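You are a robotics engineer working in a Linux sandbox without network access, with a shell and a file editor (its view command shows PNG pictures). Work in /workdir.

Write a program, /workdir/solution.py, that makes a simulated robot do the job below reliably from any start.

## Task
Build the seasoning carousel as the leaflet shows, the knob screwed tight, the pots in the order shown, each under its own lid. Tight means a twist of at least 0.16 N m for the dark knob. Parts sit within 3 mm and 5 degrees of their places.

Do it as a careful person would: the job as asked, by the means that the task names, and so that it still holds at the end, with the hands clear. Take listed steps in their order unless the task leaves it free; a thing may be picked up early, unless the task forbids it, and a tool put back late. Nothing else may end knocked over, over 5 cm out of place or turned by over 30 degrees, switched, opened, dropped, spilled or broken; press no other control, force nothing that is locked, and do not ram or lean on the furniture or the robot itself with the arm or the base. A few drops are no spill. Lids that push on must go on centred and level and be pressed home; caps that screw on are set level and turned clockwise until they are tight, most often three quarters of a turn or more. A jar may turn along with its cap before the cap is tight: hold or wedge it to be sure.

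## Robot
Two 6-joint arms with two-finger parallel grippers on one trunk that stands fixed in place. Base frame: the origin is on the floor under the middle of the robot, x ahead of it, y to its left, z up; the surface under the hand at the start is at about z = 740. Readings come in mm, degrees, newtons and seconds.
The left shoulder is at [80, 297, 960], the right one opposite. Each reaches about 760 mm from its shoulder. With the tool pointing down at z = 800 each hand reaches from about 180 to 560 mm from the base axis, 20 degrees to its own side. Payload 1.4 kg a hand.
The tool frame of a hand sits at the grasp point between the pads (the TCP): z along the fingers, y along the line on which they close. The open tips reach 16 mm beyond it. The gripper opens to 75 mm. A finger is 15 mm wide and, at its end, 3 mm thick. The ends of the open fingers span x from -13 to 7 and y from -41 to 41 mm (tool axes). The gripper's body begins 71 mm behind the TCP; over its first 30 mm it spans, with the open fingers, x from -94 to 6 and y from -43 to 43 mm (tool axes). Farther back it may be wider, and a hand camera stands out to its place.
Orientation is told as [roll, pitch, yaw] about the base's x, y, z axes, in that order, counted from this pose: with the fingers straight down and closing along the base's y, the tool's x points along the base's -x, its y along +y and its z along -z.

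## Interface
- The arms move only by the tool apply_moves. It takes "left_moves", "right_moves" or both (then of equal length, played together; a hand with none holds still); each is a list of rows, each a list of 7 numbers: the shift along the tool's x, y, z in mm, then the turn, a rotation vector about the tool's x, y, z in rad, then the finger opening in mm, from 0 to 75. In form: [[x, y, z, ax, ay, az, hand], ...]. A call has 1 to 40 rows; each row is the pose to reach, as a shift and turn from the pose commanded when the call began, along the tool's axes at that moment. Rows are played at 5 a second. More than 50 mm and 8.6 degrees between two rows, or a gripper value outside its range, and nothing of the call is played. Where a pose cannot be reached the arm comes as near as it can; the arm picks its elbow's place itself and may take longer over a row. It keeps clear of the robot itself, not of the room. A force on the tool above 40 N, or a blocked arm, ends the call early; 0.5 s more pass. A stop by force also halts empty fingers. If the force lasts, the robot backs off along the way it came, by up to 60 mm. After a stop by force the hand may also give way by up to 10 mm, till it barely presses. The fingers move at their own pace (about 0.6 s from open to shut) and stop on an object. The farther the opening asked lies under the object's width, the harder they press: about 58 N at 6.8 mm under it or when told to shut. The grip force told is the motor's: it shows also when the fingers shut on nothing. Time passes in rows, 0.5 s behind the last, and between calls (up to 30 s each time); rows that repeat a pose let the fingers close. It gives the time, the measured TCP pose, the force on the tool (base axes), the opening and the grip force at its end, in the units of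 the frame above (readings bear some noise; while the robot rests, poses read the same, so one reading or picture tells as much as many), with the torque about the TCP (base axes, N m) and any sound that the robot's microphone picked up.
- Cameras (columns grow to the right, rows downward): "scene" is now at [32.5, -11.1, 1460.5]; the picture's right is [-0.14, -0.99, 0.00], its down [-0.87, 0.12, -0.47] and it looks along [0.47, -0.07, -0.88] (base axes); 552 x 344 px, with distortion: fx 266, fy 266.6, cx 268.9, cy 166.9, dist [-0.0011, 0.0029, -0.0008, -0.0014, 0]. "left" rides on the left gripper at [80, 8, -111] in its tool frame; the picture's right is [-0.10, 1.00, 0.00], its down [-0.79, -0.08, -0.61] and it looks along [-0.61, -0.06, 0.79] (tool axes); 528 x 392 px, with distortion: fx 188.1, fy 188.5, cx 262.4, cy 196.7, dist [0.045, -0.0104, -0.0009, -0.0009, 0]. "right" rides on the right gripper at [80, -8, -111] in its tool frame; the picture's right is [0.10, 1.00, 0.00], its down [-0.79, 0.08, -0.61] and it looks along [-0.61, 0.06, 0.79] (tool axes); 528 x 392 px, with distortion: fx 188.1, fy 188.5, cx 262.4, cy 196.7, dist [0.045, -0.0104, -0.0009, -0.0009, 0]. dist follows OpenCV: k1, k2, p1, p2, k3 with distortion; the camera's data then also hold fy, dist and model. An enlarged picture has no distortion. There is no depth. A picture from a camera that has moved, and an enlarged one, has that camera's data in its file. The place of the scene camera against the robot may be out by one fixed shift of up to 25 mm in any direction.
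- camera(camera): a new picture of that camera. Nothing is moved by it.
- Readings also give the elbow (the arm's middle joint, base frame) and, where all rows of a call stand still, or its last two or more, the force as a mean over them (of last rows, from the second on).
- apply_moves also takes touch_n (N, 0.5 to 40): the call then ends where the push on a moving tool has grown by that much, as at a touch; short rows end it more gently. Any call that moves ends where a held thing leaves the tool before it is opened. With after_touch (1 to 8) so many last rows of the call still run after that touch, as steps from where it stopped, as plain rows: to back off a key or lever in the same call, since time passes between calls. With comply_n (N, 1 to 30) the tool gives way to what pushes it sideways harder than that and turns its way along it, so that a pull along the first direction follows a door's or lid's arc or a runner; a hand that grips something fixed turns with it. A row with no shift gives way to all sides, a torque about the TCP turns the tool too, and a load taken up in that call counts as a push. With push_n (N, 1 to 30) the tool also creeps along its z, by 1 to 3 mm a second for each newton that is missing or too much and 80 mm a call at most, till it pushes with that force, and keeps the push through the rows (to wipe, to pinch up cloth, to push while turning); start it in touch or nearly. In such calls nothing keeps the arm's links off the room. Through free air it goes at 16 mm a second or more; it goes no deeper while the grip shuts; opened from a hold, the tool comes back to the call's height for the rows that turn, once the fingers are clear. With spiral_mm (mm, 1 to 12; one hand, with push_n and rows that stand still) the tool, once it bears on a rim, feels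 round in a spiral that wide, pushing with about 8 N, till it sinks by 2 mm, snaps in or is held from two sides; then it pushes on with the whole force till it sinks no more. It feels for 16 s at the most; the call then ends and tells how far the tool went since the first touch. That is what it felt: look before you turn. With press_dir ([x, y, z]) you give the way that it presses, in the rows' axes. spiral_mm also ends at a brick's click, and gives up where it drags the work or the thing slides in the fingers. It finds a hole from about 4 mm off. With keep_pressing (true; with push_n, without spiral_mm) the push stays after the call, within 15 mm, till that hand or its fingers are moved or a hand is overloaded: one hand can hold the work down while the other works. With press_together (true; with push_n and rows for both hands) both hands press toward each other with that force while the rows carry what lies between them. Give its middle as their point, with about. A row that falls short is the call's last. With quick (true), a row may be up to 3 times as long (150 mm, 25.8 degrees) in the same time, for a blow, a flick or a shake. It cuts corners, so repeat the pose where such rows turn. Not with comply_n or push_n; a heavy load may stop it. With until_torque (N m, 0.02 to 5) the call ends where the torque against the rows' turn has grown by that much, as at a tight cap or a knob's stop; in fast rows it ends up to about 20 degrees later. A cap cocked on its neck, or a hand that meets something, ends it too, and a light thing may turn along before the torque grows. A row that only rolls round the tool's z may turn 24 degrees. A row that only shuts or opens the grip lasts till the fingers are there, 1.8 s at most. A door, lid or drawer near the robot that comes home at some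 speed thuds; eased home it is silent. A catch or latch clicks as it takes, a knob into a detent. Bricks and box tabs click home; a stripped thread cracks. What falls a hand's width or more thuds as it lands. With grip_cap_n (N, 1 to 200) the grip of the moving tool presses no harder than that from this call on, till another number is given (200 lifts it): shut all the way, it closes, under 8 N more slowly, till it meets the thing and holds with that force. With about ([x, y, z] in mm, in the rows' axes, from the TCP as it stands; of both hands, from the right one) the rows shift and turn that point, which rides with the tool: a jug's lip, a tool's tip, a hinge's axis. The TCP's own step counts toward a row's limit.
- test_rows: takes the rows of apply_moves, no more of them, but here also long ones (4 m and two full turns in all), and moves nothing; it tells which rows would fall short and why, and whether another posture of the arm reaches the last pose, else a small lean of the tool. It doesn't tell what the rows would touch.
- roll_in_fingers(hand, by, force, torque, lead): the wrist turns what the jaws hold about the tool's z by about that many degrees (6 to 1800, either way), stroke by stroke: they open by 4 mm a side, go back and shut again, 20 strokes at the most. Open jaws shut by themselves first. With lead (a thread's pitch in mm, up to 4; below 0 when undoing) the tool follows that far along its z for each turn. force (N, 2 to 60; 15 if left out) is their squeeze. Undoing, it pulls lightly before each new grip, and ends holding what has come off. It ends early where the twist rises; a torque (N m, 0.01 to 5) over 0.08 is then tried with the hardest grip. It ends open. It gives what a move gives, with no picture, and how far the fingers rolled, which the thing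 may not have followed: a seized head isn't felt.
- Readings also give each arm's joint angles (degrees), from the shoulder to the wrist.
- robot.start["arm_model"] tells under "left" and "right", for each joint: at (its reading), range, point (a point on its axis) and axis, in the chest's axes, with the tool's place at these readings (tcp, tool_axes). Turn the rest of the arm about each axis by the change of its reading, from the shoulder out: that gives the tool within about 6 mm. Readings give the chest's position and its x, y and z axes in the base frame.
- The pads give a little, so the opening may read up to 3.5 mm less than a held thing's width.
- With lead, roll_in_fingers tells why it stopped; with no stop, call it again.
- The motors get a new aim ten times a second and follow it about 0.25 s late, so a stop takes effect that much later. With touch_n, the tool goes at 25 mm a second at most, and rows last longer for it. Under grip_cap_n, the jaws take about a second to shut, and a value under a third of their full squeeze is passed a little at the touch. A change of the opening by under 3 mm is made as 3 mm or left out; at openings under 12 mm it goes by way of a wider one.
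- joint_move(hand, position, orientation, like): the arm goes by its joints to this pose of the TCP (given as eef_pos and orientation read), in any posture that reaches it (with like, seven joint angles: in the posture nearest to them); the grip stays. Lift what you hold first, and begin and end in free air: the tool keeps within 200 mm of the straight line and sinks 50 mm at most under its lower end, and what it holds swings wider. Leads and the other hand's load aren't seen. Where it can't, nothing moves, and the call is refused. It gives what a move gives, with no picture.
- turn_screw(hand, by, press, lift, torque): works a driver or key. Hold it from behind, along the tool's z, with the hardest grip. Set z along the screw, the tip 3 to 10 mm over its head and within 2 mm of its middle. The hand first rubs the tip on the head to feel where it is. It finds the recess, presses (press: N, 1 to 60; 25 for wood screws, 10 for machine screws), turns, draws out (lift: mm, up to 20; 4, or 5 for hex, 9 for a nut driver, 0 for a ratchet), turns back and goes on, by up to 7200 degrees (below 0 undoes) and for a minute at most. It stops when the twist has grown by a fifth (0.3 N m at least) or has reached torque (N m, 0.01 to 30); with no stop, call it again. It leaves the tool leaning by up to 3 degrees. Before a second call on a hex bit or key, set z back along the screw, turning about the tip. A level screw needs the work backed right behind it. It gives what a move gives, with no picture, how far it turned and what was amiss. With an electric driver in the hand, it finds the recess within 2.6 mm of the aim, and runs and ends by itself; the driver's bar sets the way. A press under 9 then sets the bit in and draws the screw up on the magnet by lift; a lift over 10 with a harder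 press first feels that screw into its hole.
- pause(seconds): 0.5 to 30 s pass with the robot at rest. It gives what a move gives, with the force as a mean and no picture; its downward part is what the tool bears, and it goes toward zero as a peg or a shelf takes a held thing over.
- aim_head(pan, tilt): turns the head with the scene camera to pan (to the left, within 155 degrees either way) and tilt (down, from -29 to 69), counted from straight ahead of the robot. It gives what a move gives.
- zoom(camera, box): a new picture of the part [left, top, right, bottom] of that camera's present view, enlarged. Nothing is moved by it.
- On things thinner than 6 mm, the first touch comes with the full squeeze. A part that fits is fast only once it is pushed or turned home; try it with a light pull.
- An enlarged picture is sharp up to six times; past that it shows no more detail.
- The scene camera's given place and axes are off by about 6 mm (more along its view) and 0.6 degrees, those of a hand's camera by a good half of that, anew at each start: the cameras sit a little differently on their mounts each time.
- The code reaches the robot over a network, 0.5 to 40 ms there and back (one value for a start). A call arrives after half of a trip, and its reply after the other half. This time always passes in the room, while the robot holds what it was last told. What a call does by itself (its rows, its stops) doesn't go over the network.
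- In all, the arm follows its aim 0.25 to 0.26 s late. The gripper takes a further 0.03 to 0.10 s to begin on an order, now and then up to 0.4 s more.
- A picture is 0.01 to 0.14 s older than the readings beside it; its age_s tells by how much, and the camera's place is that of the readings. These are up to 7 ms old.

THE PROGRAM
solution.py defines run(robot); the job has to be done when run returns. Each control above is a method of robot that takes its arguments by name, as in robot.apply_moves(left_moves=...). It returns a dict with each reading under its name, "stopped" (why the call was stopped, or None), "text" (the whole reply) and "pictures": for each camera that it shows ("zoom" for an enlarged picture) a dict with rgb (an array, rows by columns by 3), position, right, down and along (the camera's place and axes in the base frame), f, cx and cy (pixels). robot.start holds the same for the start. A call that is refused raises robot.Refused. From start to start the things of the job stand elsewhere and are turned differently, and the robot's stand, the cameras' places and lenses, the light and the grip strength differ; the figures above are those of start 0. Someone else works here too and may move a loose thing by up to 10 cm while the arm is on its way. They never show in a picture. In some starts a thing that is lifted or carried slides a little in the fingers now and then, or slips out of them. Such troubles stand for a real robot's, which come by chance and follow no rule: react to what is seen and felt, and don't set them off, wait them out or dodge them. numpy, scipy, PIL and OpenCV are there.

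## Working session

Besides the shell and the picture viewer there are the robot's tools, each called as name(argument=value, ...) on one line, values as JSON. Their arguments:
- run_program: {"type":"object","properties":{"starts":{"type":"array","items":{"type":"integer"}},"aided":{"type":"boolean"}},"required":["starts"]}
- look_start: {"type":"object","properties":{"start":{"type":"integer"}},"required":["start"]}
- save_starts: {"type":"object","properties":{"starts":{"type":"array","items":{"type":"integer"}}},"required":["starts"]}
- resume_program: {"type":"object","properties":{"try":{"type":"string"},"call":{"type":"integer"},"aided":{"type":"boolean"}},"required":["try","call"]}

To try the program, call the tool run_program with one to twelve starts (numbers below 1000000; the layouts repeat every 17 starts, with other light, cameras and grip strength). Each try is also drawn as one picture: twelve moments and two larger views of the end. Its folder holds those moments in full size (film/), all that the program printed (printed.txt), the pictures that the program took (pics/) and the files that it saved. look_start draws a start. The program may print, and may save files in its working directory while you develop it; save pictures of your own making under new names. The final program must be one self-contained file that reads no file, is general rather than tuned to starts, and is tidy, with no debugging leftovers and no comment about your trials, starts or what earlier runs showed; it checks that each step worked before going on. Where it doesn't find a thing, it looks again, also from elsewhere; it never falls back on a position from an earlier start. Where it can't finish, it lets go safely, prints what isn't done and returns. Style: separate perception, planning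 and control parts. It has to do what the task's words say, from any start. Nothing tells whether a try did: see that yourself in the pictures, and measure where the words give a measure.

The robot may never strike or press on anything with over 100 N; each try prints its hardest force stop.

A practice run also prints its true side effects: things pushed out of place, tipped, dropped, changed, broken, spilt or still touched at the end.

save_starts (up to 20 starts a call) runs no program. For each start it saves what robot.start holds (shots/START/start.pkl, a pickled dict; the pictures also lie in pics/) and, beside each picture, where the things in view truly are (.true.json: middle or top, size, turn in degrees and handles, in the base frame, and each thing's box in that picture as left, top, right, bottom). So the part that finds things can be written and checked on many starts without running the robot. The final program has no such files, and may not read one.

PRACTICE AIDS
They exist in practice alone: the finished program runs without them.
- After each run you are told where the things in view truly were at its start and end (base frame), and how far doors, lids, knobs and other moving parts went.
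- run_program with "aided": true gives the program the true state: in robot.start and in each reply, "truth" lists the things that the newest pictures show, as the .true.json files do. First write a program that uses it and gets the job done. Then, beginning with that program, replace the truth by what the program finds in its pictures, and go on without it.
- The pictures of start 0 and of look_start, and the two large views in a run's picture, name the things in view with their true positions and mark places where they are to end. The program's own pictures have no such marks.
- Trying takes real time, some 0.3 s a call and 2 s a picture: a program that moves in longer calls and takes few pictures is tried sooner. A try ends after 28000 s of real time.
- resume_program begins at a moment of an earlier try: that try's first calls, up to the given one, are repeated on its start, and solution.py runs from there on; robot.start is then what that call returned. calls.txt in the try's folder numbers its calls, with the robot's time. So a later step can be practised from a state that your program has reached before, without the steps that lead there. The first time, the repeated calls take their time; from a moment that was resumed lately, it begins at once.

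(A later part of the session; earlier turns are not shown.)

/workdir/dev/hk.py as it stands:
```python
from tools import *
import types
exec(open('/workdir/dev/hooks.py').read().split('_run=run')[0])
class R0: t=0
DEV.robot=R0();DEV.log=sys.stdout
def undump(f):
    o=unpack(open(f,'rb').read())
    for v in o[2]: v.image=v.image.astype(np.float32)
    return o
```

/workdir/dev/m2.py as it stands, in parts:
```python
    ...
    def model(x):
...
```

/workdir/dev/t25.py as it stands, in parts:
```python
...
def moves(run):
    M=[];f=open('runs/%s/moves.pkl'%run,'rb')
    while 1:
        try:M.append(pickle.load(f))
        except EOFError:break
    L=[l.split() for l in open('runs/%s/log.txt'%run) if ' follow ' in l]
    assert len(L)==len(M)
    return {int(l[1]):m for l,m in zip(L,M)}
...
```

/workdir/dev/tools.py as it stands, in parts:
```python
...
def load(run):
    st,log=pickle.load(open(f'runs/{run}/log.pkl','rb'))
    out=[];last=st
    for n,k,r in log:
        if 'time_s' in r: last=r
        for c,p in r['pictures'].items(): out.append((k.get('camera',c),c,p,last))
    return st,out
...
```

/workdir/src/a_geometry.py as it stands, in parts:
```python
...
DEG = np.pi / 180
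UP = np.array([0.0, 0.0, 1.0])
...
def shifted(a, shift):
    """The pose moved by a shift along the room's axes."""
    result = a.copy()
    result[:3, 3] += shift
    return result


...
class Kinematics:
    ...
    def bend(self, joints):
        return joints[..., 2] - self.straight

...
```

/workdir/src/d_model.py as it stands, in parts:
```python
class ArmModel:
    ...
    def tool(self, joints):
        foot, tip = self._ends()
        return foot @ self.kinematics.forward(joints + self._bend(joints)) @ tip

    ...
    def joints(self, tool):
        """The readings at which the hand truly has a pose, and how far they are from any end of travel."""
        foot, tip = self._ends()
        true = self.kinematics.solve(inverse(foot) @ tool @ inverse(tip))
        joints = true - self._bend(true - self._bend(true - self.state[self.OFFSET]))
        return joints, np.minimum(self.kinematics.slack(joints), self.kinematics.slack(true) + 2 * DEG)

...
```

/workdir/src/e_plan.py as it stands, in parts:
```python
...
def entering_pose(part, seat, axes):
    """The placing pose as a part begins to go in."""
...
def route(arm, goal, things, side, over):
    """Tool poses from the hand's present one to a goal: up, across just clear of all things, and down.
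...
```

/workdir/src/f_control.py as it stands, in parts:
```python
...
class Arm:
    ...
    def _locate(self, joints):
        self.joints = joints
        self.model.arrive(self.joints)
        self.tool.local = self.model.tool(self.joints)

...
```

```bash
cd /workdir; cat > dev/t61.py <<'EOF'
from hk import *
job,arm,views,loose=undump('/workdir/runs/035_start109/d_0106.bin');w=job.world;K=arm.kinematics
print((K.limits/DEG).round().T)
f=open('/workdir/runs/035_start109/moves.pkl','rb');M=[]
while True:
    try: M.append(pickle.load(f))
    except EOFError: break
fol=[int(l.split()[1]) for l in open('/workdir/runs/035_start109/log.txt') if ' follow ' in l]
m=M[fol.index(105)];print('stall',(m[3]/DEG).round(1),arm.model.tool(m[3])[:3,3],(arm.model.tool(m[3])@w.cage.local)[:3,3],'base',w.base.position)
arm._locate(M[fol.index(101)][7])
move=job.move
goal=shifted(entering_pose(w.cage,move.seat,move.put),UP*(48+24))
R=route(arm,goal,w.things,15,30);J,S=arm.model.joints(R)
for t,j,s in zip(R,J,S): print((t@w.cage.local)[:3,3].round(),(j/DEG).round(),'b%.0f'%(K.bend(j)/DEG),'%.0f'%(s/DEG))
EOF
cd dev; python t61.py
```

```text
[[-148.  -88.    2.  -88.    2. -118.]
 [ 173.  118.  175.   88.  178.  118.]]
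stall [42.6 68.4 43.4 27.8 96.  -6.1] [ 537.23 -125.32  827.84] [ 541.99 -124.52  800.93] base [ 507.96 -202.89  739.74]
[706.  80. 741.] [18. 84. 31. 17. 89. -1.] b17 3
[706.  80. 748.] [18. 83. 31. 18. 89. -1.] b17 4
[706.  80. 755.] [18. 82. 32. 18. 89. -1.] b18 4
[706.  80. 762.] [18. 81. 32. 19. 89. -1.] b18 4
[706.  80. 769.] [18. 80. 32. 20. 89. -1.] b18 4
[706.  80. 777.] [18. 79. 32. 20. 89. -1.] b18 4
[706.  80. 784.] [18. 78. 32. 21. 89. -1.] b18 4
[706.  80. 791.] [18. 78. 31. 22. 89. -1.] b18 4
[706.  80. 798.] [18. 77. 31. 23. 89. -1.] b17 3
[706.  80. 806.] [18. 77. 30. 24. 89. -1.] b17 3
[706.  80. 813.] [18. 76. 30. 26. 89. -1.] b16 2
[706.  80. 813.] [18. 76. 30. 26. 89. -1.] b16 2
[701.  73. 814.] [19. 74. 33. 24. 89. -1.] b19 5
[695.  65. 816.] [20. 73. 36. 23. 89. -1.] b22 6
[690.  58. 817.] [20. 72. 38. 22. 89. -1.] b24 8
[685.  50. 819.] [21. 70. 40. 21. 89. -1.] b26 9
[680.  43. 820.] [22. 69. 42. 20. 89. -1.] b28 10
[675.  35. 822.] [22. 68. 43. 20. 89. -1.] b30 11
[670.  28. 823.] [23. 68. 45. 19. 89. -1.] b31 12
[664.  20. 825.] [24. 67. 46. 19. 89. -1.] b32 13
[659.  13. 826.] [25. 66. 47. 19. 89. -1.] b33 14
[654.   5. 828.] [25. 65. 48. 18. 89. -2.] b34 15
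[649.  -2. 829.] [26. 65. 49. 18. 89. -2.] b35 15
[644.  -9. 831.] [27. 64. 50. 18. 89. -2.] b36 16
[638. -17. 832.] [28. 64. 50. 18. 89. -2.] b37 16
[633. -24. 834.] [28. 63. 51. 18. 88. -2.] b37 16
[628. -32. 835.] [29. 63. 52. 17. 88. -2.] b38 17
[623. -39. 837.] [30. 62. 52. 17. 88. -2.] b38 17
[618. -47. 838.] [31. 62. 52. 17. 88. -2.] b38 17
[612. -54. 840.] [31. 62. 52. 18. 88. -2.] b39 17
[607. -62. 841.] [32. 61. 53. 18. 88. -2.] b39 17
[602. -69. 843.] [33. 61. 53. 18. 88. -2.] b39 17
[597. -76. 844.] [34. 61. 53. 18. 88. -2.] b39 17
[592. -84. 846.] [35. 61. 52. 18. 88. -2.] b39 17
[586. -91. 847.] [35. 61. 52. 19. 88. -2.] b39 17
[581. -99. 849.] [36. 61. 52. 19. 88. -2.] b38 17
[ 576. -106.  850.] [37. 61. 52. 19. 88. -2.] b38 17
[ 571. -114.  852.] [38. 61. 51. 20. 88. -2.] b37 17
[ 565. -121.  853.] [38. 61. 51. 20. 88. -2.] b37 16
[ 560. -129.  855.] [39. 61. 50. 21. 88. -2.] b36 16
[ 555. -136.  855.] [40. 61. 49. 21. 88. -2.] b36 15
[ 550. -143.  855.] [41. 62. 49. 21. 88. -2.] b35 15
[ 545. -151.  855.] [41. 62. 48. 22. 88. -2.] b34 14
[ 539. -158.  855.] [42. 63. 47. 22. 87. -2.] b33 14
[ 534. -166.  855.] [43. 63. 46. 22. 87. -2.] b32 13
[ 529. -173.  855.] [44. 64. 45. 23. 87. -3.] b31 13
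[ 524. -181.  855.] [44. 64. 44. 24. 87. -3.] b30 12
[ 518. -188.  855.] [45. 65. 42. 24. 87. -3.] b29 11
[ 513. -195.  855.] [46. 66. 41. 25. 87. -3.] b27 10
[ 508. -203.  855.] [47. 67. 39. 26. 87. -3.] b25 9
[ 508. -203.  855.] [47. 67. 39. 26. 87. -3.] b25 9
[ 508. -203.  848.] [47. 67. 40. 25. 87. -3.] b26 9
[ 508. -203.  842.] [47. 67. 41. 23. 87. -3.] b27 10
[ 508. -203.  835.] [47. 68. 42. 22. 87. -3.] b28 10
[ 508. -203.  829.] [47. 68. 43. 21. 87. -3.] b29 11
```

```bash
cd /workdir; ls; wc -l src/*.py
```

```text
build.py
dev
pics
plot.py
reach.py
runs
sheet.py
shots
solution.py
src
src_bak_1600
src_bak_1700
src_v1
start0
   379 src/a_geometry.py
   242 src/b_fit.py
   321 src/c_find.py
   195 src/d_model.py
   307 src/e_plan.py
   284 src/f_control.py
   510 src/g_job.py
  2238 total
```

```bash
cd /workdir; cat src/a_geometry.py src/b_fit.py
```

```text
"""Builds the seasoning carousel: bush, cage, balls, platter, knob, pots and lids.

The file has five parts: geometry, perception, planning, control and the job.
Lengths are in mm, angles in rad unless a name says otherwise; poses are 4x4 matrices.
"""
import collections
import contextlib
import functools
import itertools

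import cv2
import numpy as np

# =====================================================================================
# Geometry: rigid motions and the shapes of the parts and of the hand
# =====================================================================================

DEG = np.pi / 180
UP = np.array([0.0, 0.0, 1.0])
TOOL_DOWN = np.diag([-1.0, 1.0, -1.0])
HANDS = ("left", "right")
TABLE = 740.0


def rotation(vector):
    return cv2.Rodrigues(np.asarray(vector, float).reshape(3))[0]


def rotation_vector(matrix):
    skew = 0.5 * np.array([matrix[2, 1] - matrix[1, 2], matrix[0, 2] - matrix[2, 0],
                           matrix[1, 0] - matrix[0, 1]])
    sine, cosine = np.linalg.norm(skew), 0.5 * (np.trace(matrix) - 1)
    if cosine < -0.9:
        return cv2.Rodrigues(np.ascontiguousarray(matrix))[0].ravel()
    return skew * (np.arctan2(sine, cosine) / sine if sine > 1e-9 else 1.0)


def pose(position=(0, 0, 0), axes=None):
    result = np.eye(4)
    result[:3, 3] = position
    if axes is not None:
        u, _, vt = np.linalg.svd(axes)
        result[:3, :3] = u @ vt
    return result


def upright(position, yaw=0.0):
    return pose(position, rotation(UP * yaw))


def inverse(a):
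    result = np.eye(4)
    result[:3, :3] = a[:3, :3].T
    result[:3, 3] = -a[:3, :3].T @ a[:3, 3]
    return result


def apply(a, points):
    return np.asarray(points, float) @ a[:3, :3].T + a[:3, 3]


def shifted(a, shift):
    """The pose moved by a shift along the room's axes."""
    result = a.copy()
    result[:3, 3] += shift
    return result


def turned(a, vector, pivot):
    """The pose turned about a point by a rotation vector along the room's axes."""
    turn = rotation(vector)
    return pose(pivot + turn @ (a[:3, 3] - pivot), turn @ a[:3, :3])


def nudged(a, twist):
    """The pose changed by a small shift and turn along its own axes."""
    return a @ pose(twist[:3], rotation(twist[3:]))


def twist_between(a, b):
    step = inverse(a) @ b
    return np.r_[step[:3, 3], rotation_vector(step[:3, :3])]


def blend(a, b, share):
    return nudged(a, twist_between(a, b) * share)


def unit(vectors):
    return vectors / (np.linalg.norm(vectors, axis=-1, keepdims=True) + 1e-12)


def wrap(angle, period=2 * np.pi):
    return (angle + period / 2) % period - period / 2


def yaw_of(a):
    return np.arctan2(a[1, 0], a[0, 0])


def tilt_of(a):
    return np.arccos(np.clip(a[2, 2], -1, 1))


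def read_pose(reply, hand):
    roll, pitch, yaw = np.radians(reply[f"{hand}_orientation"])
    return pose(reply[f"{hand}_eef_pos"],
                rotation([0, 0, yaw]) @ rotation([0, pitch, 0]) @ rotation([roll, 0, 0]) @ TOOL_DOWN)


def orientation_of(tool):
    m = tool[:3, :3] @ TOOL_DOWN
    return np.degrees([np.arctan2(m[2, 1], m[2, 2]), -np.arcsin(m[2, 0]), np.arctan2(m[1, 0], m[0, 0])]).tolist()


def camera_pose(picture):
    return pose(picture["position"], np.c_[picture["right"], picture["down"], picture["along"]])


def ring(radius, count, first=0.0):
    angles = first + np.arange(count) * 2 * np.pi / count
    return radius * np.c_[np.cos(angles), np.sin(angles)]


def leaning(azimuth, lean):
    """Tool axes with level jaws and the fingers tipped from straight down toward an azimuth."""
    return rotation(UP * azimuth) @ rotation([0, -lean, 0]) @ TOOL_DOWN


class Shape:
    """A part, with its origin in the middle of its foot.

    tubes (x, y, inner radius, outer radius, bottom, top), a sphere or a slab (half length,
    half width, height) make up its volume. circles (x, y, radius, z), walls (x, y, radius,
    bottom, top) and lines (two ends) are the edges that show. It looks the same again after
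    a turn by its period.
    """

    def __init__(self, tubes=(), circles=(), walls=(), lines=(), sphere=0.0, slab=None, period=None):
        def centred(rows, width):
            return np.array([(0,) * (width - len(row)) + tuple(row) for row in rows],
                            float).reshape(-1, width)
        self.tubes, self.circles, self.walls = centred(tubes, 6), centred(circles, 4), centred(walls, 5)
        self.lines = np.array(lines, float).reshape(-1, 2, 3)
        self.sphere, self.slab, self.period = sphere, slab, period
        self.radius = max([sphere, *self.tubes[:, 3], *np.linalg.norm(self.lines[..., :2], axis=2).ravel()])
        self.height = max([2 * sphere, *self.tubes[:, 5], *self.lines[..., 2].ravel()])

    def hides(self, points, eye, slack=0.5):
        """Which points (in the part's frame) the part hides from an eye."""
        x, y, inner, outer, bottom, top = self.tubes.T[:, :, None]
        ray = eye - points
        rise = np.where(np.abs(ray[:, 2]) < 1e-6, 1e-6, ray[:, 2])
        a, b = (bottom + slack - points[:, 2]) / rise, (top - slack - points[:, 2]) / rise
        enter, leave = np.clip(np.minimum(a, b), 0, 1), np.clip(np.maximum(a, b), 0, 1)
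        px, py, dx, dy = points[:, 0] - x, points[:, 1] - y, ray[:, 0], ray[:, 1]
        nearest = np.clip(-(px * dx + py * dy) / (dx * dx + dy * dy + 1e-9), enter, leave)
        least, first, last = (np.hypot(px + dx * t, py + dy * t) for t in (nearest, enter, leave))
        hit = (leave > enter) & (least < outer - slack) & (np.maximum(first, last) > inner + slack * (inner > 0))
        return hit.any(axis=0)

    def outline(self, eye, step):
        """Points and directions of the edges that show from an eye, about a step apart."""
        points, directions = [], []
        if self.sphere:
            middle = UP * self.sphere
            distance = max(np.linalg.norm(eye - middle), 1.5 * self.sphere)
            toward = unit(eye - middle)
            side = unit(np.cross(toward, [0.3, 1.0, 0.1]))
            plane = np.array([side, np.cross(toward, side)])
            around = ring(1, int(np.clip(2 * np.pi * self.sphere / step, 14, 48)))
            sine = self.sphere / distance
            return (middle + self.sphere * (toward * sine + np.sqrt(1 - sine ** 2) * around @ plane),
                    around[:, ::-1] * [-1, 1] @ plane)
        for x, y, radius, z in self.circles:
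            around = ring(1, int(np.clip(2 * np.pi * radius / step, 8, 72)))
            points.append(np.c_[around * radius + (x, y), np.full(len(around), z)])
            directions.append(np.c_[-around[:, 1], around[:, 0], np.zeros(len(around))])
        for x, y, radius, bottom, top in self.walls:
            distance = np.hypot(eye[0] - x, eye[1] - y)
            if distance < 1.1 * radius:
                continue
            heights = np.linspace(bottom, top, int(np.clip((top - bottom) / step, 2, 20)) + 2)[1:-1]
            for side in (-1, 1):
                angle = np.arctan2(eye[1] - y, eye[0] - x) + side * np.arccos(radius / distance)
                foot = (x + radius * np.cos(angle), y + radius * np.sin(angle), 0)
                points.append(foot + heights[:, None] * UP)
                directions.append(np.tile(UP * side, (len(heights), 1)))
        for start, end in self.lines:
            count = int(np.clip(np.linalg.norm(end - start) / step, 1, 30))
            points.append(start + (np.arange(count)[:, None] + 0.5) / count * (end - start))
            directions.append(np.tile(unit(end - start), (count, 1)))
        points, directions = np.vstack(points), np.vstack(directions)
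        shows = ~self.hides(points, eye)
        return points[shows], directions[shows]

    def distance(self, points):
        """How far points (in the part's frame) are outside the part; below zero inside it."""
        if self.sphere:
            return np.linalg.norm(points - UP * self.sphere, axis=-1) - self.sphere
        if self.slab:
            beyond = np.abs(points) - self.slab
            return np.linalg.norm(np.maximum(beyond, 0), axis=-1) + np.minimum(beyond.max(axis=-1), 0)
        result = np.inf
        for x, y, inner, outer, bottom, top in self.tubes:
            radius = np.hypot(points[..., 0] - x, points[..., 1] - y)
            across = np.maximum(radius - outer, inner - radius) if inner > 15 else radius - outer
            along = np.maximum(points[..., 2] - top, bottom - points[..., 2])
            outside = np.hypot(np.maximum(across, 0), np.maximum(along, 0))
            result = np.minimum(result, outside + np.minimum(np.maximum(across, along), 0))
        return result

    def top(self, points, reach):
        """The part's greatest height within reach of each of some points on its foot plane."""
        result = np.full(len(points), -np.inf)
        if self.sphere:
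            result[np.hypot(points[:, 0], points[:, 1]) < self.sphere + reach] = self.height
        if self.slab:
            result[(np.abs(points[:, :2]) < np.add(self.slab[:2], reach)).all(axis=1)] = self.slab[2]
        for x, y, inner, outer, _, top in self.tubes:
            radius = np.hypot(points[:, 0] - x, points[:, 1] - y)
            result = np.where((radius < outer + reach) & (radius >= inner - reach), np.maximum(result, top), result)
        return result


HOLES = ring(58.0, 8)
POCKETS = ring(66.0, 4, np.pi / 4)
DIMPLES = np.array([(x, y) for x in (-23, 23) for y in (-63, -21, 21, 63)], float)
TRAY_CORNERS = np.array([(45, 85, 8), (-45, 85, 8), (-45, -85, 8), (45, -85, 8)], float)
SHAPES = {
    "tray": Shape(slab=tuple(TRAY_CORNERS[0]), lines=list(zip(TRAY_CORNERS, np.roll(TRAY_CORNERS, 1, axis=0))),
                  circles=[(x, y, 8.3, 8) for x, y in DIMPLES], period=np.pi),
    "base": Shape(tubes=[(0, 85, 0, 12), (79, 85, 0, 17), (0, 6, 0, 69), (0, 4, 0, 85)],
                  circles=[(85, 0), (84.3, 17), (79, 16.7), (50, 12), (66, 12)],
                  walls=[(85, 0, 16), (6, 14, 68)]),
    "bush": Shape(tubes=[(0, 16, 0, 5), (6.3, 10, 0, 52)],
                  circles=[(16, 0), (16, 5), (8.8, 53), (6.1, 53)], walls=[(10, 5, 51)]),
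    "cage": Shape(tubes=[(0, 46, 0, 7), (0, 75, 0, 6), (70, 75, 0, 7), (10.35, 16, 0, 23)],
                  circles=[(75, 0), (75, 7), (16, 23), (10.2, 23)] + [(x, y, 10.4, 5.6) for x, y in HOLES],
                  walls=[(16, 7, 23)], period=np.pi / 4),
    "ball": Shape(tubes=[(0, 8.5, 3, 17)], sphere=10.0),
    "platter": Shape(tubes=[(0, 105, 0, 6), (102, 105, 0, 9), (10.4, 21, 0, 32)]
                     + [(x, y, 24.4, 27, 0, 12.3) for x, y in POCKETS],
                     circles=[(104.3, 0.3), (105, 9), (102, 9), (21, 32), (10.2, 32), (20.8, 6)]
                     + [(x, y, r, z) for x, y in POCKETS for r, z in ((24.65, 10.8), (26.35, 12.4), (27.1, 6))],
                     walls=[(21, 6, 32)], period=np.pi / 2),
    "knob": Shape(tubes=[(0, 14.5, 0, 30), (0, 10, 0, 34)],
                  circles=[(14.5, 0), (14.5, 30), (9, 34)], walls=[(14.5, 0, 30)]),
    "pot": Shape(tubes=[(0, 22.4, 0, 4), (20.1, 22.4, 0, 42)],
                 circles=[(22.4, 0), (22.4, 42), (20.1, 42)], walls=[(22.4, 0, 42)]),
    "carousel": Shape(tubes=[(0, 105, 0, 41), (0, 90, 0, 101)]),
    "lid": Shape(tubes=[(0, 19.5, 0, 8), (0, 24, 7, 9), (0, 15, 7, 13), (0, 7.4, 0, 27.5)],
                 circles=[(24, 8.3), (6.3, 27.7)], walls=[(7.4, 16, 26)]),
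}

CAMERA_SIDE = {"left": 8.0, "right": -8.0}
# One finger, as (x, distance from its pad, z) along the tool's axes: its corners, and the edges that its camera sees.
FINGER = np.array([(7, 0, 16), (7, 3, 16), (-7, 0, 16), (-7, 3, 16), (7, 8, -11), (-29, 0, -11), (-29, 7, -11),
                   (-50, 0, -32), (-50, 15, -32), (7, 25, -50), (7, 0, -62), (7, 27, -62), (-50, 0, -62),
                   (-50, 27, -62)], float)
FINGER_EDGES = np.array([[(6.8, 2.8, 15.7), (6.8, 7.6, -11.4)], [(6.8, 7.6, -11.4), (6.8, 17.4, -35)],
                         [(6.8, 0.9, 15.7), (6.8, 1.6, 15.7)], [(6.8, 1.6, 15.7), (6.8, 2.4, 15.7)],
                         [(6.8, 0, 15.7), (-5.5, -0.1, 14.8)], [(-12, 0.1, 8.8), (-38, 1.3, -22.3)]])
FINGER_HEEL = np.array([(x, y, z) for x, z in ((-50, -32), (-94, -53), (-94, -62), (-50, -62))
                        for y in (0, 27)], float)


def box_corners(xs, ys, zs):
    return np.array(list(itertools.product(xs, ys, zs)), float)


def hand_pieces(hand, opening):
    """Convex pieces of the hand, each as its corners along the tool's axes; the camera comes last."""
    pieces = [piece * [1, side, 1] + [0, side * opening / 2, 0]
              for side in (-1, 1) for piece in (FINGER, FINGER_HEEL)]
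    pieces.append(box_corners((-94, 6), (-46, 46), (-60, -85)))
    pieces.append(np.array([(x - 44, y, z) for x, y in ring(33, 8) for z in (-85, -170)]))
    side = CAMERA_SIDE[hand]
    pieces.append(box_corners((-15, 78), (side - 8, side + 8), (-114, -124)))
    pieces.append(np.array([(x, side + y, z) for x, z in ((87, -102), (103, -119), (89, -133), (73, -117))
                            for y in (-17, 17)], float))
    return pieces


def spins(axis, angles):
    """Rotation matrices about one axis, for an array of angles."""
    cross = np.cross(np.eye(3), axis)
    angles = np.asarray(angles)[..., None, None]
    return np.eye(3) + np.sin(angles) * cross + (1 - np.cos(angles)) * (cross @ cross)


def angle_about(axis, start, end):
    """The angle about an axis that takes one direction to another."""
    return np.arctan2(np.cross(start, end) @ axis, (start * end).sum(axis=-1) - (start @ axis) * (end @ axis))


class Kinematics:
    """An arm with a yaw joint, three parallel pitch joints, a wrist yaw and a roll.

    Joint angles and poses may come in arrays of any shape.
    """

    LEAST_BEND = 12 * DEG

    def __init__(self, model, chest):
        self.used = [k for k, axis in enumerate(model["axis"]) if np.any(axis)]
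        self.rest = np.radians(model["at"])[self.used]
        self.limits = np.radians(model["range"])[self.used]
        self.points = apply(chest, np.array(model["point"])[self.used])
        self.axes = unit(np.array(model["axis"])[self.used]) @ chest[:3, :3].T
        self.tool = chest @ pose(model["tcp"], np.transpose(model["tool_axes"]))
        self.wrist = self.points[5] + self.axes[5] * ((self.points[4] - self.points[5]) @ self.axes[5])
        self.upper_arm, self.forearm = np.diff(self.points[1:4], axis=0)
        self.straight = self.rest[2] - angle_about(self.axes[1], self.upper_arm, self.forearm)

    def links(self, joints):
        """How each link has moved from its place at rest."""
        result, motion = [], np.eye(4)
        for k, (point, axis) in enumerate(zip(self.points, self.axes)):
            step = np.zeros(joints.shape[:-1] + (4, 4))
            step[..., :3, :3] = spins(axis, joints[..., k] - self.rest[k])
            step[..., :3, 3] = point - step[..., :3, :3] @ point
            step[..., 3, 3] = 1
            motion = motion @ step
            result.append(motion)
< truncated lines 326-343 >
...up; for a pose out of reach the elbow comes out straight."""
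        def moved(turn, vectors):
            return (turn @ vectors[..., None])[..., 0]
        axes, hub = self.axes, self.points[0]
        motion = tool @ inverse(self.tool)
        wrist = motion[..., :3, :3] @ self.wrist + motion[..., :3, 3] - hub
        yaw = angle_about(axes[0], np.cross(axes[1], UP), wrist)
        back = spins(axes[0], -yaw)
        turn, wrist = back @ motion[..., :3, :3], moved(back, wrist) + hub
        side = np.sign(np.cross(axes[1], axes[5]) @ axes[4])
        pitch = angle_about(axes[1], axes[4], side * np.cross(axes[1], turn @ axes[5]))
        turn = spins(axes[1], -pitch) @ turn
        swing = angle_about(axes[4], axes[5], turn @ axes[5])
        roll = angle_about(axes[5], axes[4], spins(axes[4], -swing) @ turn @ axes[4])
        span = wrist - spins(axes[1], pitch) @ (self.wrist - self.points[3]) - self.points[1]
        a, b = np.linalg.norm(self.upper_arm), np.linalg.norm(self.forearm)
        bend = np.arccos(np.clip(((span * span).sum(axis=-1) - a * a - b * b) / (2 * a * b), -1, 1))
        elbow = self.straight + bend - self.rest[2]
        shoulder = angle_about(axes[1], self.upper_arm + spins(axes[1], elbow) @ self.forearm, span)
        return self.rest + np.stack([yaw, shoulder, elbow, wrap(pitch - shoulder - elbow), swing, roll], axis=-1)

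    def read(self, reply, hand):
        """The joint angles that best agree with both their own readings and that of the tool's pose."""
        joints, told = np.radians(reply[f"{hand}_joint angles"])[self.used], read_pose(reply, hand)
        tool = self.forward(joints)
        misfit = np.r_[told[:3, 3] - tool[:3, 3], rotation_vector(told[:3, :3] @ tool[:3, :3].T), np.zeros(6)]
        noise = np.r_[[0.28] * 3, [0.05 * DEG] * 9]
        effect = np.vstack([self.jacobian(joints), np.eye(6)])
        return joints + np.linalg.lstsq(effect / noise[:, None], misfit / noise, rcond=None)[0]

    def bend(self, joints):
        return joints[..., 2] - self.straight

    def slack(self, joints):
        """How far the nearest joint is from its end; the elbow gains little reach as it comes straight."""
        room = np.minimum(joints - self.limits[:, 0], self.limits[:, 1] - joints).min(axis=-1)
        return np.minimum(room, 0.65 * (self.bend(joints) - self.LEAST_BEND))


# =====================================================================================
# Perception: pictures, edge fitting, finding the parts and reading the leaflet
# =====================================================================================

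class Body:
    """Something with a pose, given against a parent or the room, and how loosely that is known."""

    def __init__(self, local, parent=None, name="", kind=None, colour=None):
        self.local, self.parent, self.name, self.kind, self.colour = local, parent, name, kind, colour
        self.shape = SHAPES.get(kind)

    @property
    def pose(self):
        return self.local if self.parent is None else self.parent.pose @ self.local

    @property
    def position(self):
        return self.pose[:3, 3]

    def lineage(self):
        return [self] + (self.parent.lineage() if self.parent else [])

    def attach(self, parent):
        self.local = self.pose if parent is None else inverse(parent.pose) @ self.pose
        self.parent = parent

    def summit(self, points, reach):
        """The body's greatest height within reach of the plumb lines through some points."""
        place, shape = self.pose, self.shape
        if shape.sphere:
            place = pose(apply(place, UP * shape.sphere) - UP * shape.sphere)
        if tilt_of(place) < 15 * DEG:
            return place[2, 3] + shape.top(apply(inverse(upright(place[:3, 3], yaw_of(place))), points), reach)
        middle, size = apply(place, UP * shape.height / 2), np.hypot(shape.radius, shape.height / 2)
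        return np.where(np.linalg.norm(points[:, :2] - middle[:2], axis=1) < size + reach, middle[2] + size, -np.inf)


class View:
    """A picture, the body of the camera that took it, and the pixels that the robot covers."""

    def __init__(self, picture, camera):
        self.camera = camera
        self.image = picture["rgb"].astype(np.float32)
        self.height, self.width = self.image.shape[:2]
        self.focal = np.array([picture["f"], picture.get("fy", picture["f"])], float)
        self.centre = np.array([picture["cx"], picture["cy"]], float)
        self.distortion = picture.get("dist")
        self.covered = np.zeros((self.height, self.width), np.uint8)
        if "blank" in picture:
            self.covered = cv2.dilate(picture["blank"].astype(np.uint8), np.ones((9, 9), np.uint8))
        self._edges = None

    def project(self, points):
        """Pixels of points given along the camera's axes."""
        xy = points[..., :2] / np.maximum(points[..., 2:], 5.0)
        if self.distortion is not None:
            k1, k2, p1, p2 = self.distortion[:4]
            x, y = np.clip(xy[..., 0], -4, 4), np.clip(xy[..., 1], -4, 4)
            r2 = np.minimum(x * x + y * y, 4.0)
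            gain = 1 + k1 * r2 + k2 * r2 * r2
            xy = np.stack([x * gain + 2 * p1 * x * y + p2 * (r2 + 2 * x * x),
                           y * gain + p1 * (r2 + 2 * y * y) + 2 * p2 * x * y], axis=-1)
        return xy * self.focal + self.centre

    def pixels(self, points):
        """Pixels of points given in the room."""
        return self.project(apply(inverse(self.camera.pose), points))

    def mm_per_pixel(self, point):
        return max(apply(inverse(self.camera.pose), point)[2], 20.0) / self.focal[0]

    def shows(self, pixels, margin=4):
        inside = ((pixels >= margin) & (pixels < (self.width - 1 - margin, self.height - 1 - margin))).all(axis=-1)
        column, row = np.moveaxis(np.where(inside[..., None], pixels + 0.5, 0).astype(int), -1, 0)
        return inside & (self.covered[row, column] == 0)

    def cover(self, corners, margin):
        """Marks the pixels of a convex piece of the robot, grown by a margin in mm."""
        local = apply(inverse(self.camera.pose), corners)
        if local[:, 2].max() < 10:
            return
        hull = cv2.convexHull(np.clip(self.project(local), -4000, 4000).astype(np.int32))
        grow = margin * self.focal[0] / max(np.median(local[:, 2]), 60.0)
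        cv2.fillConvexPoly(self.covered, hull, 1)
        cv2.polylines(self.covered, [hull], True, 1, int(2 * grow) + 3)

    def sample(self, image, pixels):
        flat = pixels.reshape(-1, pixels.shape[-2], 2).astype(np.float32)
        values = [cv2.remap(image, flat[k:k + 30000], None, cv2.INTER_LINEAR, borderMode=cv2.BORDER_REPLICATE)
                  for k in range(0, len(flat), 30000)]
        return np.concatenate(values).reshape(pixels.shape[:-1] + image.shape[2:])

    def match_edges(self, pixels, normals, reach):
        """Offset along each normal to the likeliest edge within reach, and that edge's contrast."""
        across = np.arange(-reach - 2, reach + 3)[None, :, None] * normals[:, None, :]
        tangents = normals[:, ::-1] * [-1, 1]
        profile = np.mean([self.sample(self.image, (pixels + k * tangents)[:, None, :] + across)
                           for k in (-2, -1, 0, 1, 2)], axis=0)
        slope = np.linalg.norm(profile[:, 2:] - profile[:, :-2], axis=2)
        contrast = slope[:, 1:-1] / (profile[:, 2:-2].mean(axis=2) + 15)
        peak = (slope[:, 1:-1] >= slope[:, :-2]) & (slope[:, 1:-1] > slope[:, 2:])
        offsets = np.arange(-reach, reach + 1)
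        best = (np.minimum(contrast, 0.5) * peak * np.exp(-(offsets / reach) ** 2)).argmax(axis=1)
        index = np.arange(len(pixels))
        before, at, after = (slope[index, best + k] for k in range(3))
        fine = np.clip(0.5 * (before - after) / (before - 2 * at + after - 1e-6), -0.5, 0.5)
        return offsets[best] + fine, contrast[index, best] * peak[index, best]

    def edge_field(self):
        """Per pixel: how edge-like it is, and its edge's normal as a doubled angle."""
        if self._edges is None:
            smooth = np.log(cv2.GaussianBlur(self.image, (0, 0), 1.1) + 12)
            gx, gy = cv2.Sobel(smooth, -1, 1, 0) / 8, cv2.Sobel(smooth, -1, 0, 1) / 8
            xx, yy, xy = (gx * gx).sum(axis=2), (gy * gy).sum(axis=2), (gx * gy).sum(axis=2)
            power = xx + yy
            gain = 1 / (power + 0.035 ** 2)
            field = np.dstack([(xx - yy) * gain, 2 * xy * gain]) * (self.covered == 0)[..., None]
            self._edges = cv2.GaussianBlur(field.astype(np.float32), (0, 0), 0.8)
        return self._edges


def visible_outline(view, body, others, spacing=5.0):
    """Points and directions (in the room) of a body's edges that the view should show."""
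    place, eye = body.pose, view.camera.position
    middle = apply(place, UP * body.shape.height / 2)
    scale = view.mm_per_pixel(middle)
    reach = 1.6 * max(body.shape.radius, body.shape.height) / scale
    pixel = view.pixels(middle)
    if (pixel < -reach).any() or (pixel > np.array([view.width, view.height]) + reach).any():
        return np.zeros((0, 3)), np.zeros((0, 3))
    points, directions = body.shape.outline(apply(inverse(place), eye), spacing * scale)
    points, directions = apply(place, points), directions @ place[:3, :3].T
    keep = view.shows(view.pixels(points)) & ((points - eye) @ view.camera.pose[:3, 2] > 20)
    sight = unit(middle - eye)
    for other in others:
        if other is body or not keep.any():
            continue
        offset = other.position - eye
        along = offset @ sight
        room = body.shape.radius + other.shape.radius + body.shape.height / 2 + other.shape.height
        if along < np.linalg.norm(middle - eye) + room and np.linalg.norm(offset - along * sight) < room:
            back = inverse(other.pose)
            keep &= ~other.shape.hides(apply(back, points), apply(back, eye))
    return points[keep], directions[keep]


class Fit:
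    """Adjusts the poses of loose bodies till the edges of shapes lie on those in the pictures.

    loose maps each adjustable body to the spread of its pose: six standard deviations
    along its own axes, or a covariance. A body carries its children along.
    """

    def __init__(self, views, bodies, loose, occluders=None, reaches=(6, 4, 3, 2, 2)):
        self.views, self.loose = views, list(loose)
        self.roots = [np.diag(s) if np.ndim(s) == 1 else np.linalg.cholesky(s + 1e-12 * np.eye(6))
                      for s in (np.asarray(loose[body], float) for body in self.loose)]
        self.start = [body.local.copy() for body in self.loose]
        self.state = np.zeros(6 * len(self.loose))
        self.covariance = np.eye(len(self.state))
        self.support, self.samples = {}, {}
        for reach in reaches:
            self._step(views, bodies, bodies if occluders is None else occluders, reach)

    def _rows(self, view, body, occluders, reach):
        points, directions = visible_outline(view, body, occluders)
        if len(points) < 4:
            return None
        pixels = view.pixels(points)
        normals = unit(view.pixels(points + 0.1 * directions) - pixels)[:, ::-1] * [1, -1]
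        offsets, contrast = view.match_edges(pixels, normals, reach)
        pull = np.stack([((view.pixels(points + 0.1 * axis) - pixels) * normals).sum(axis=1) / 0.1
                         for axis in np.eye(3)], axis=1)
        jacobian = np.zeros((len(points), len(self.state)))
        for k, mover in enumerate(self.loose):
            sign = (mover in body.lineage()) - (mover in view.camera.lineage())
            if sign:
                place = mover.pose
                twist = np.c_[pull @ place[:3, :3], np.cross(points - place[:3, 3], pull) @ place[:3, :3]]
                jacobian[:, 6 * k:6 * k + 6] = sign * twist @ self.roots[k]
        noise = np.hypot(0.9, 0.4 * np.linalg.norm(pull, axis=1))
        return jacobian, offsets, np.clip((contrast - 0.05) / 0.12, 0, 1), noise

    def _step(self, views, bodies, occluders, reach):
        found = [(body, rows) for view in views for body in bodies
                 for rows in [self._rows(view, body, occluders, reach)] if rows]
        self.support, self.samples = {}, {}
        if not found:
            return
        jacobian, offsets, trust, noise = (np.concatenate(column) for column in zip(*(rows for _, rows in found)))
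        change, weights = np.zeros(len(self.state)), trust / noise ** 2
        for _ in range(4):
            information = jacobian.T @ (jacobian * weights[:, None]) + np.eye(len(self.state))
            change = np.linalg.solve(information, jacobian.T @ (weights * offsets) - self.state)
            misfit = offsets - jacobian @ change
            weights = trust / noise ** 2 / (1 + (misfit / (0.25 * reach + 0.3 * noise)) ** 2) ** 2
        self.state += change
        self.covariance = np.linalg.inv(information)
        for k, body in enumerate(self.loose):
            body.local = nudged(self.start[k], self.roots[k] @ self.state[6 * k:6 * k + 6])
        agrees = (np.abs(misfit) < noise) * trust
        at = 0
        for body, rows in found:
            count = len(rows[1])
            self.samples[body] = self.samples.get(body, 0) + count
            self.support[body] = self.support.get(body, 0) + agrees[at:at + count].sum()
            at += count

    def agreement(self, *bodies):
        """The share of the bodies' edge points (all, if none is named) that lie on edges."""
        bodies = bodies or list(self.samples)
        total = sum(self.samples.get(body, 0) for body in bodies)
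        return sum(self.support.get(body, 0) for body in bodies) / max(total, 12)

    def spread(self, body):
        """The covariance of a loose body's pose along its own axes."""
        k = self.loose.index(body)
        return self.roots[k] @ self.covariance[6 * k:6 * k + 6, 6 * k:6 * k + 6] @ self.roots[k].T

    def surprise(self, body):
        """By how many standard deviations a loose body was moved."""
        k = self.loose.index(body)
        return np.linalg.norm(self.state[6 * k:6 * k + 6])

    def undo(self):
        for body, start in zip(self.loose, self.start):
            body.local = start


def edge_scores(view, points, directions, motions):
    """How well edge points fit the picture after each of some rigid motions (n x 4 x 4, in the room)."""
    seen = inverse(view.camera.pose) @ motions
    moved = np.einsum("nij,kj->nki", seen[:, :3, :3], points) + seen[:, None, :3, 3]
    pixels = view.project(moved)
    tangents = unit(view.project(moved + 0.1 * np.einsum("nij,kj->nki", seen[:, :3, :3], directions)) - pixels)
    field = view.sample(view.edge_field(), pixels)
    tx, ty = tangents[..., 0], tangents[..., 1]
    along = field[..., 0] * (ty * ty - tx * tx) - field[..., 1] * 2 * tx * ty
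    shows = view.shows(pixels, 1)
    return (np.maximum(along, -0.1) * shows).sum(axis=1) / np.maximum(shows.sum(axis=1), 0.6 * len(points))
```

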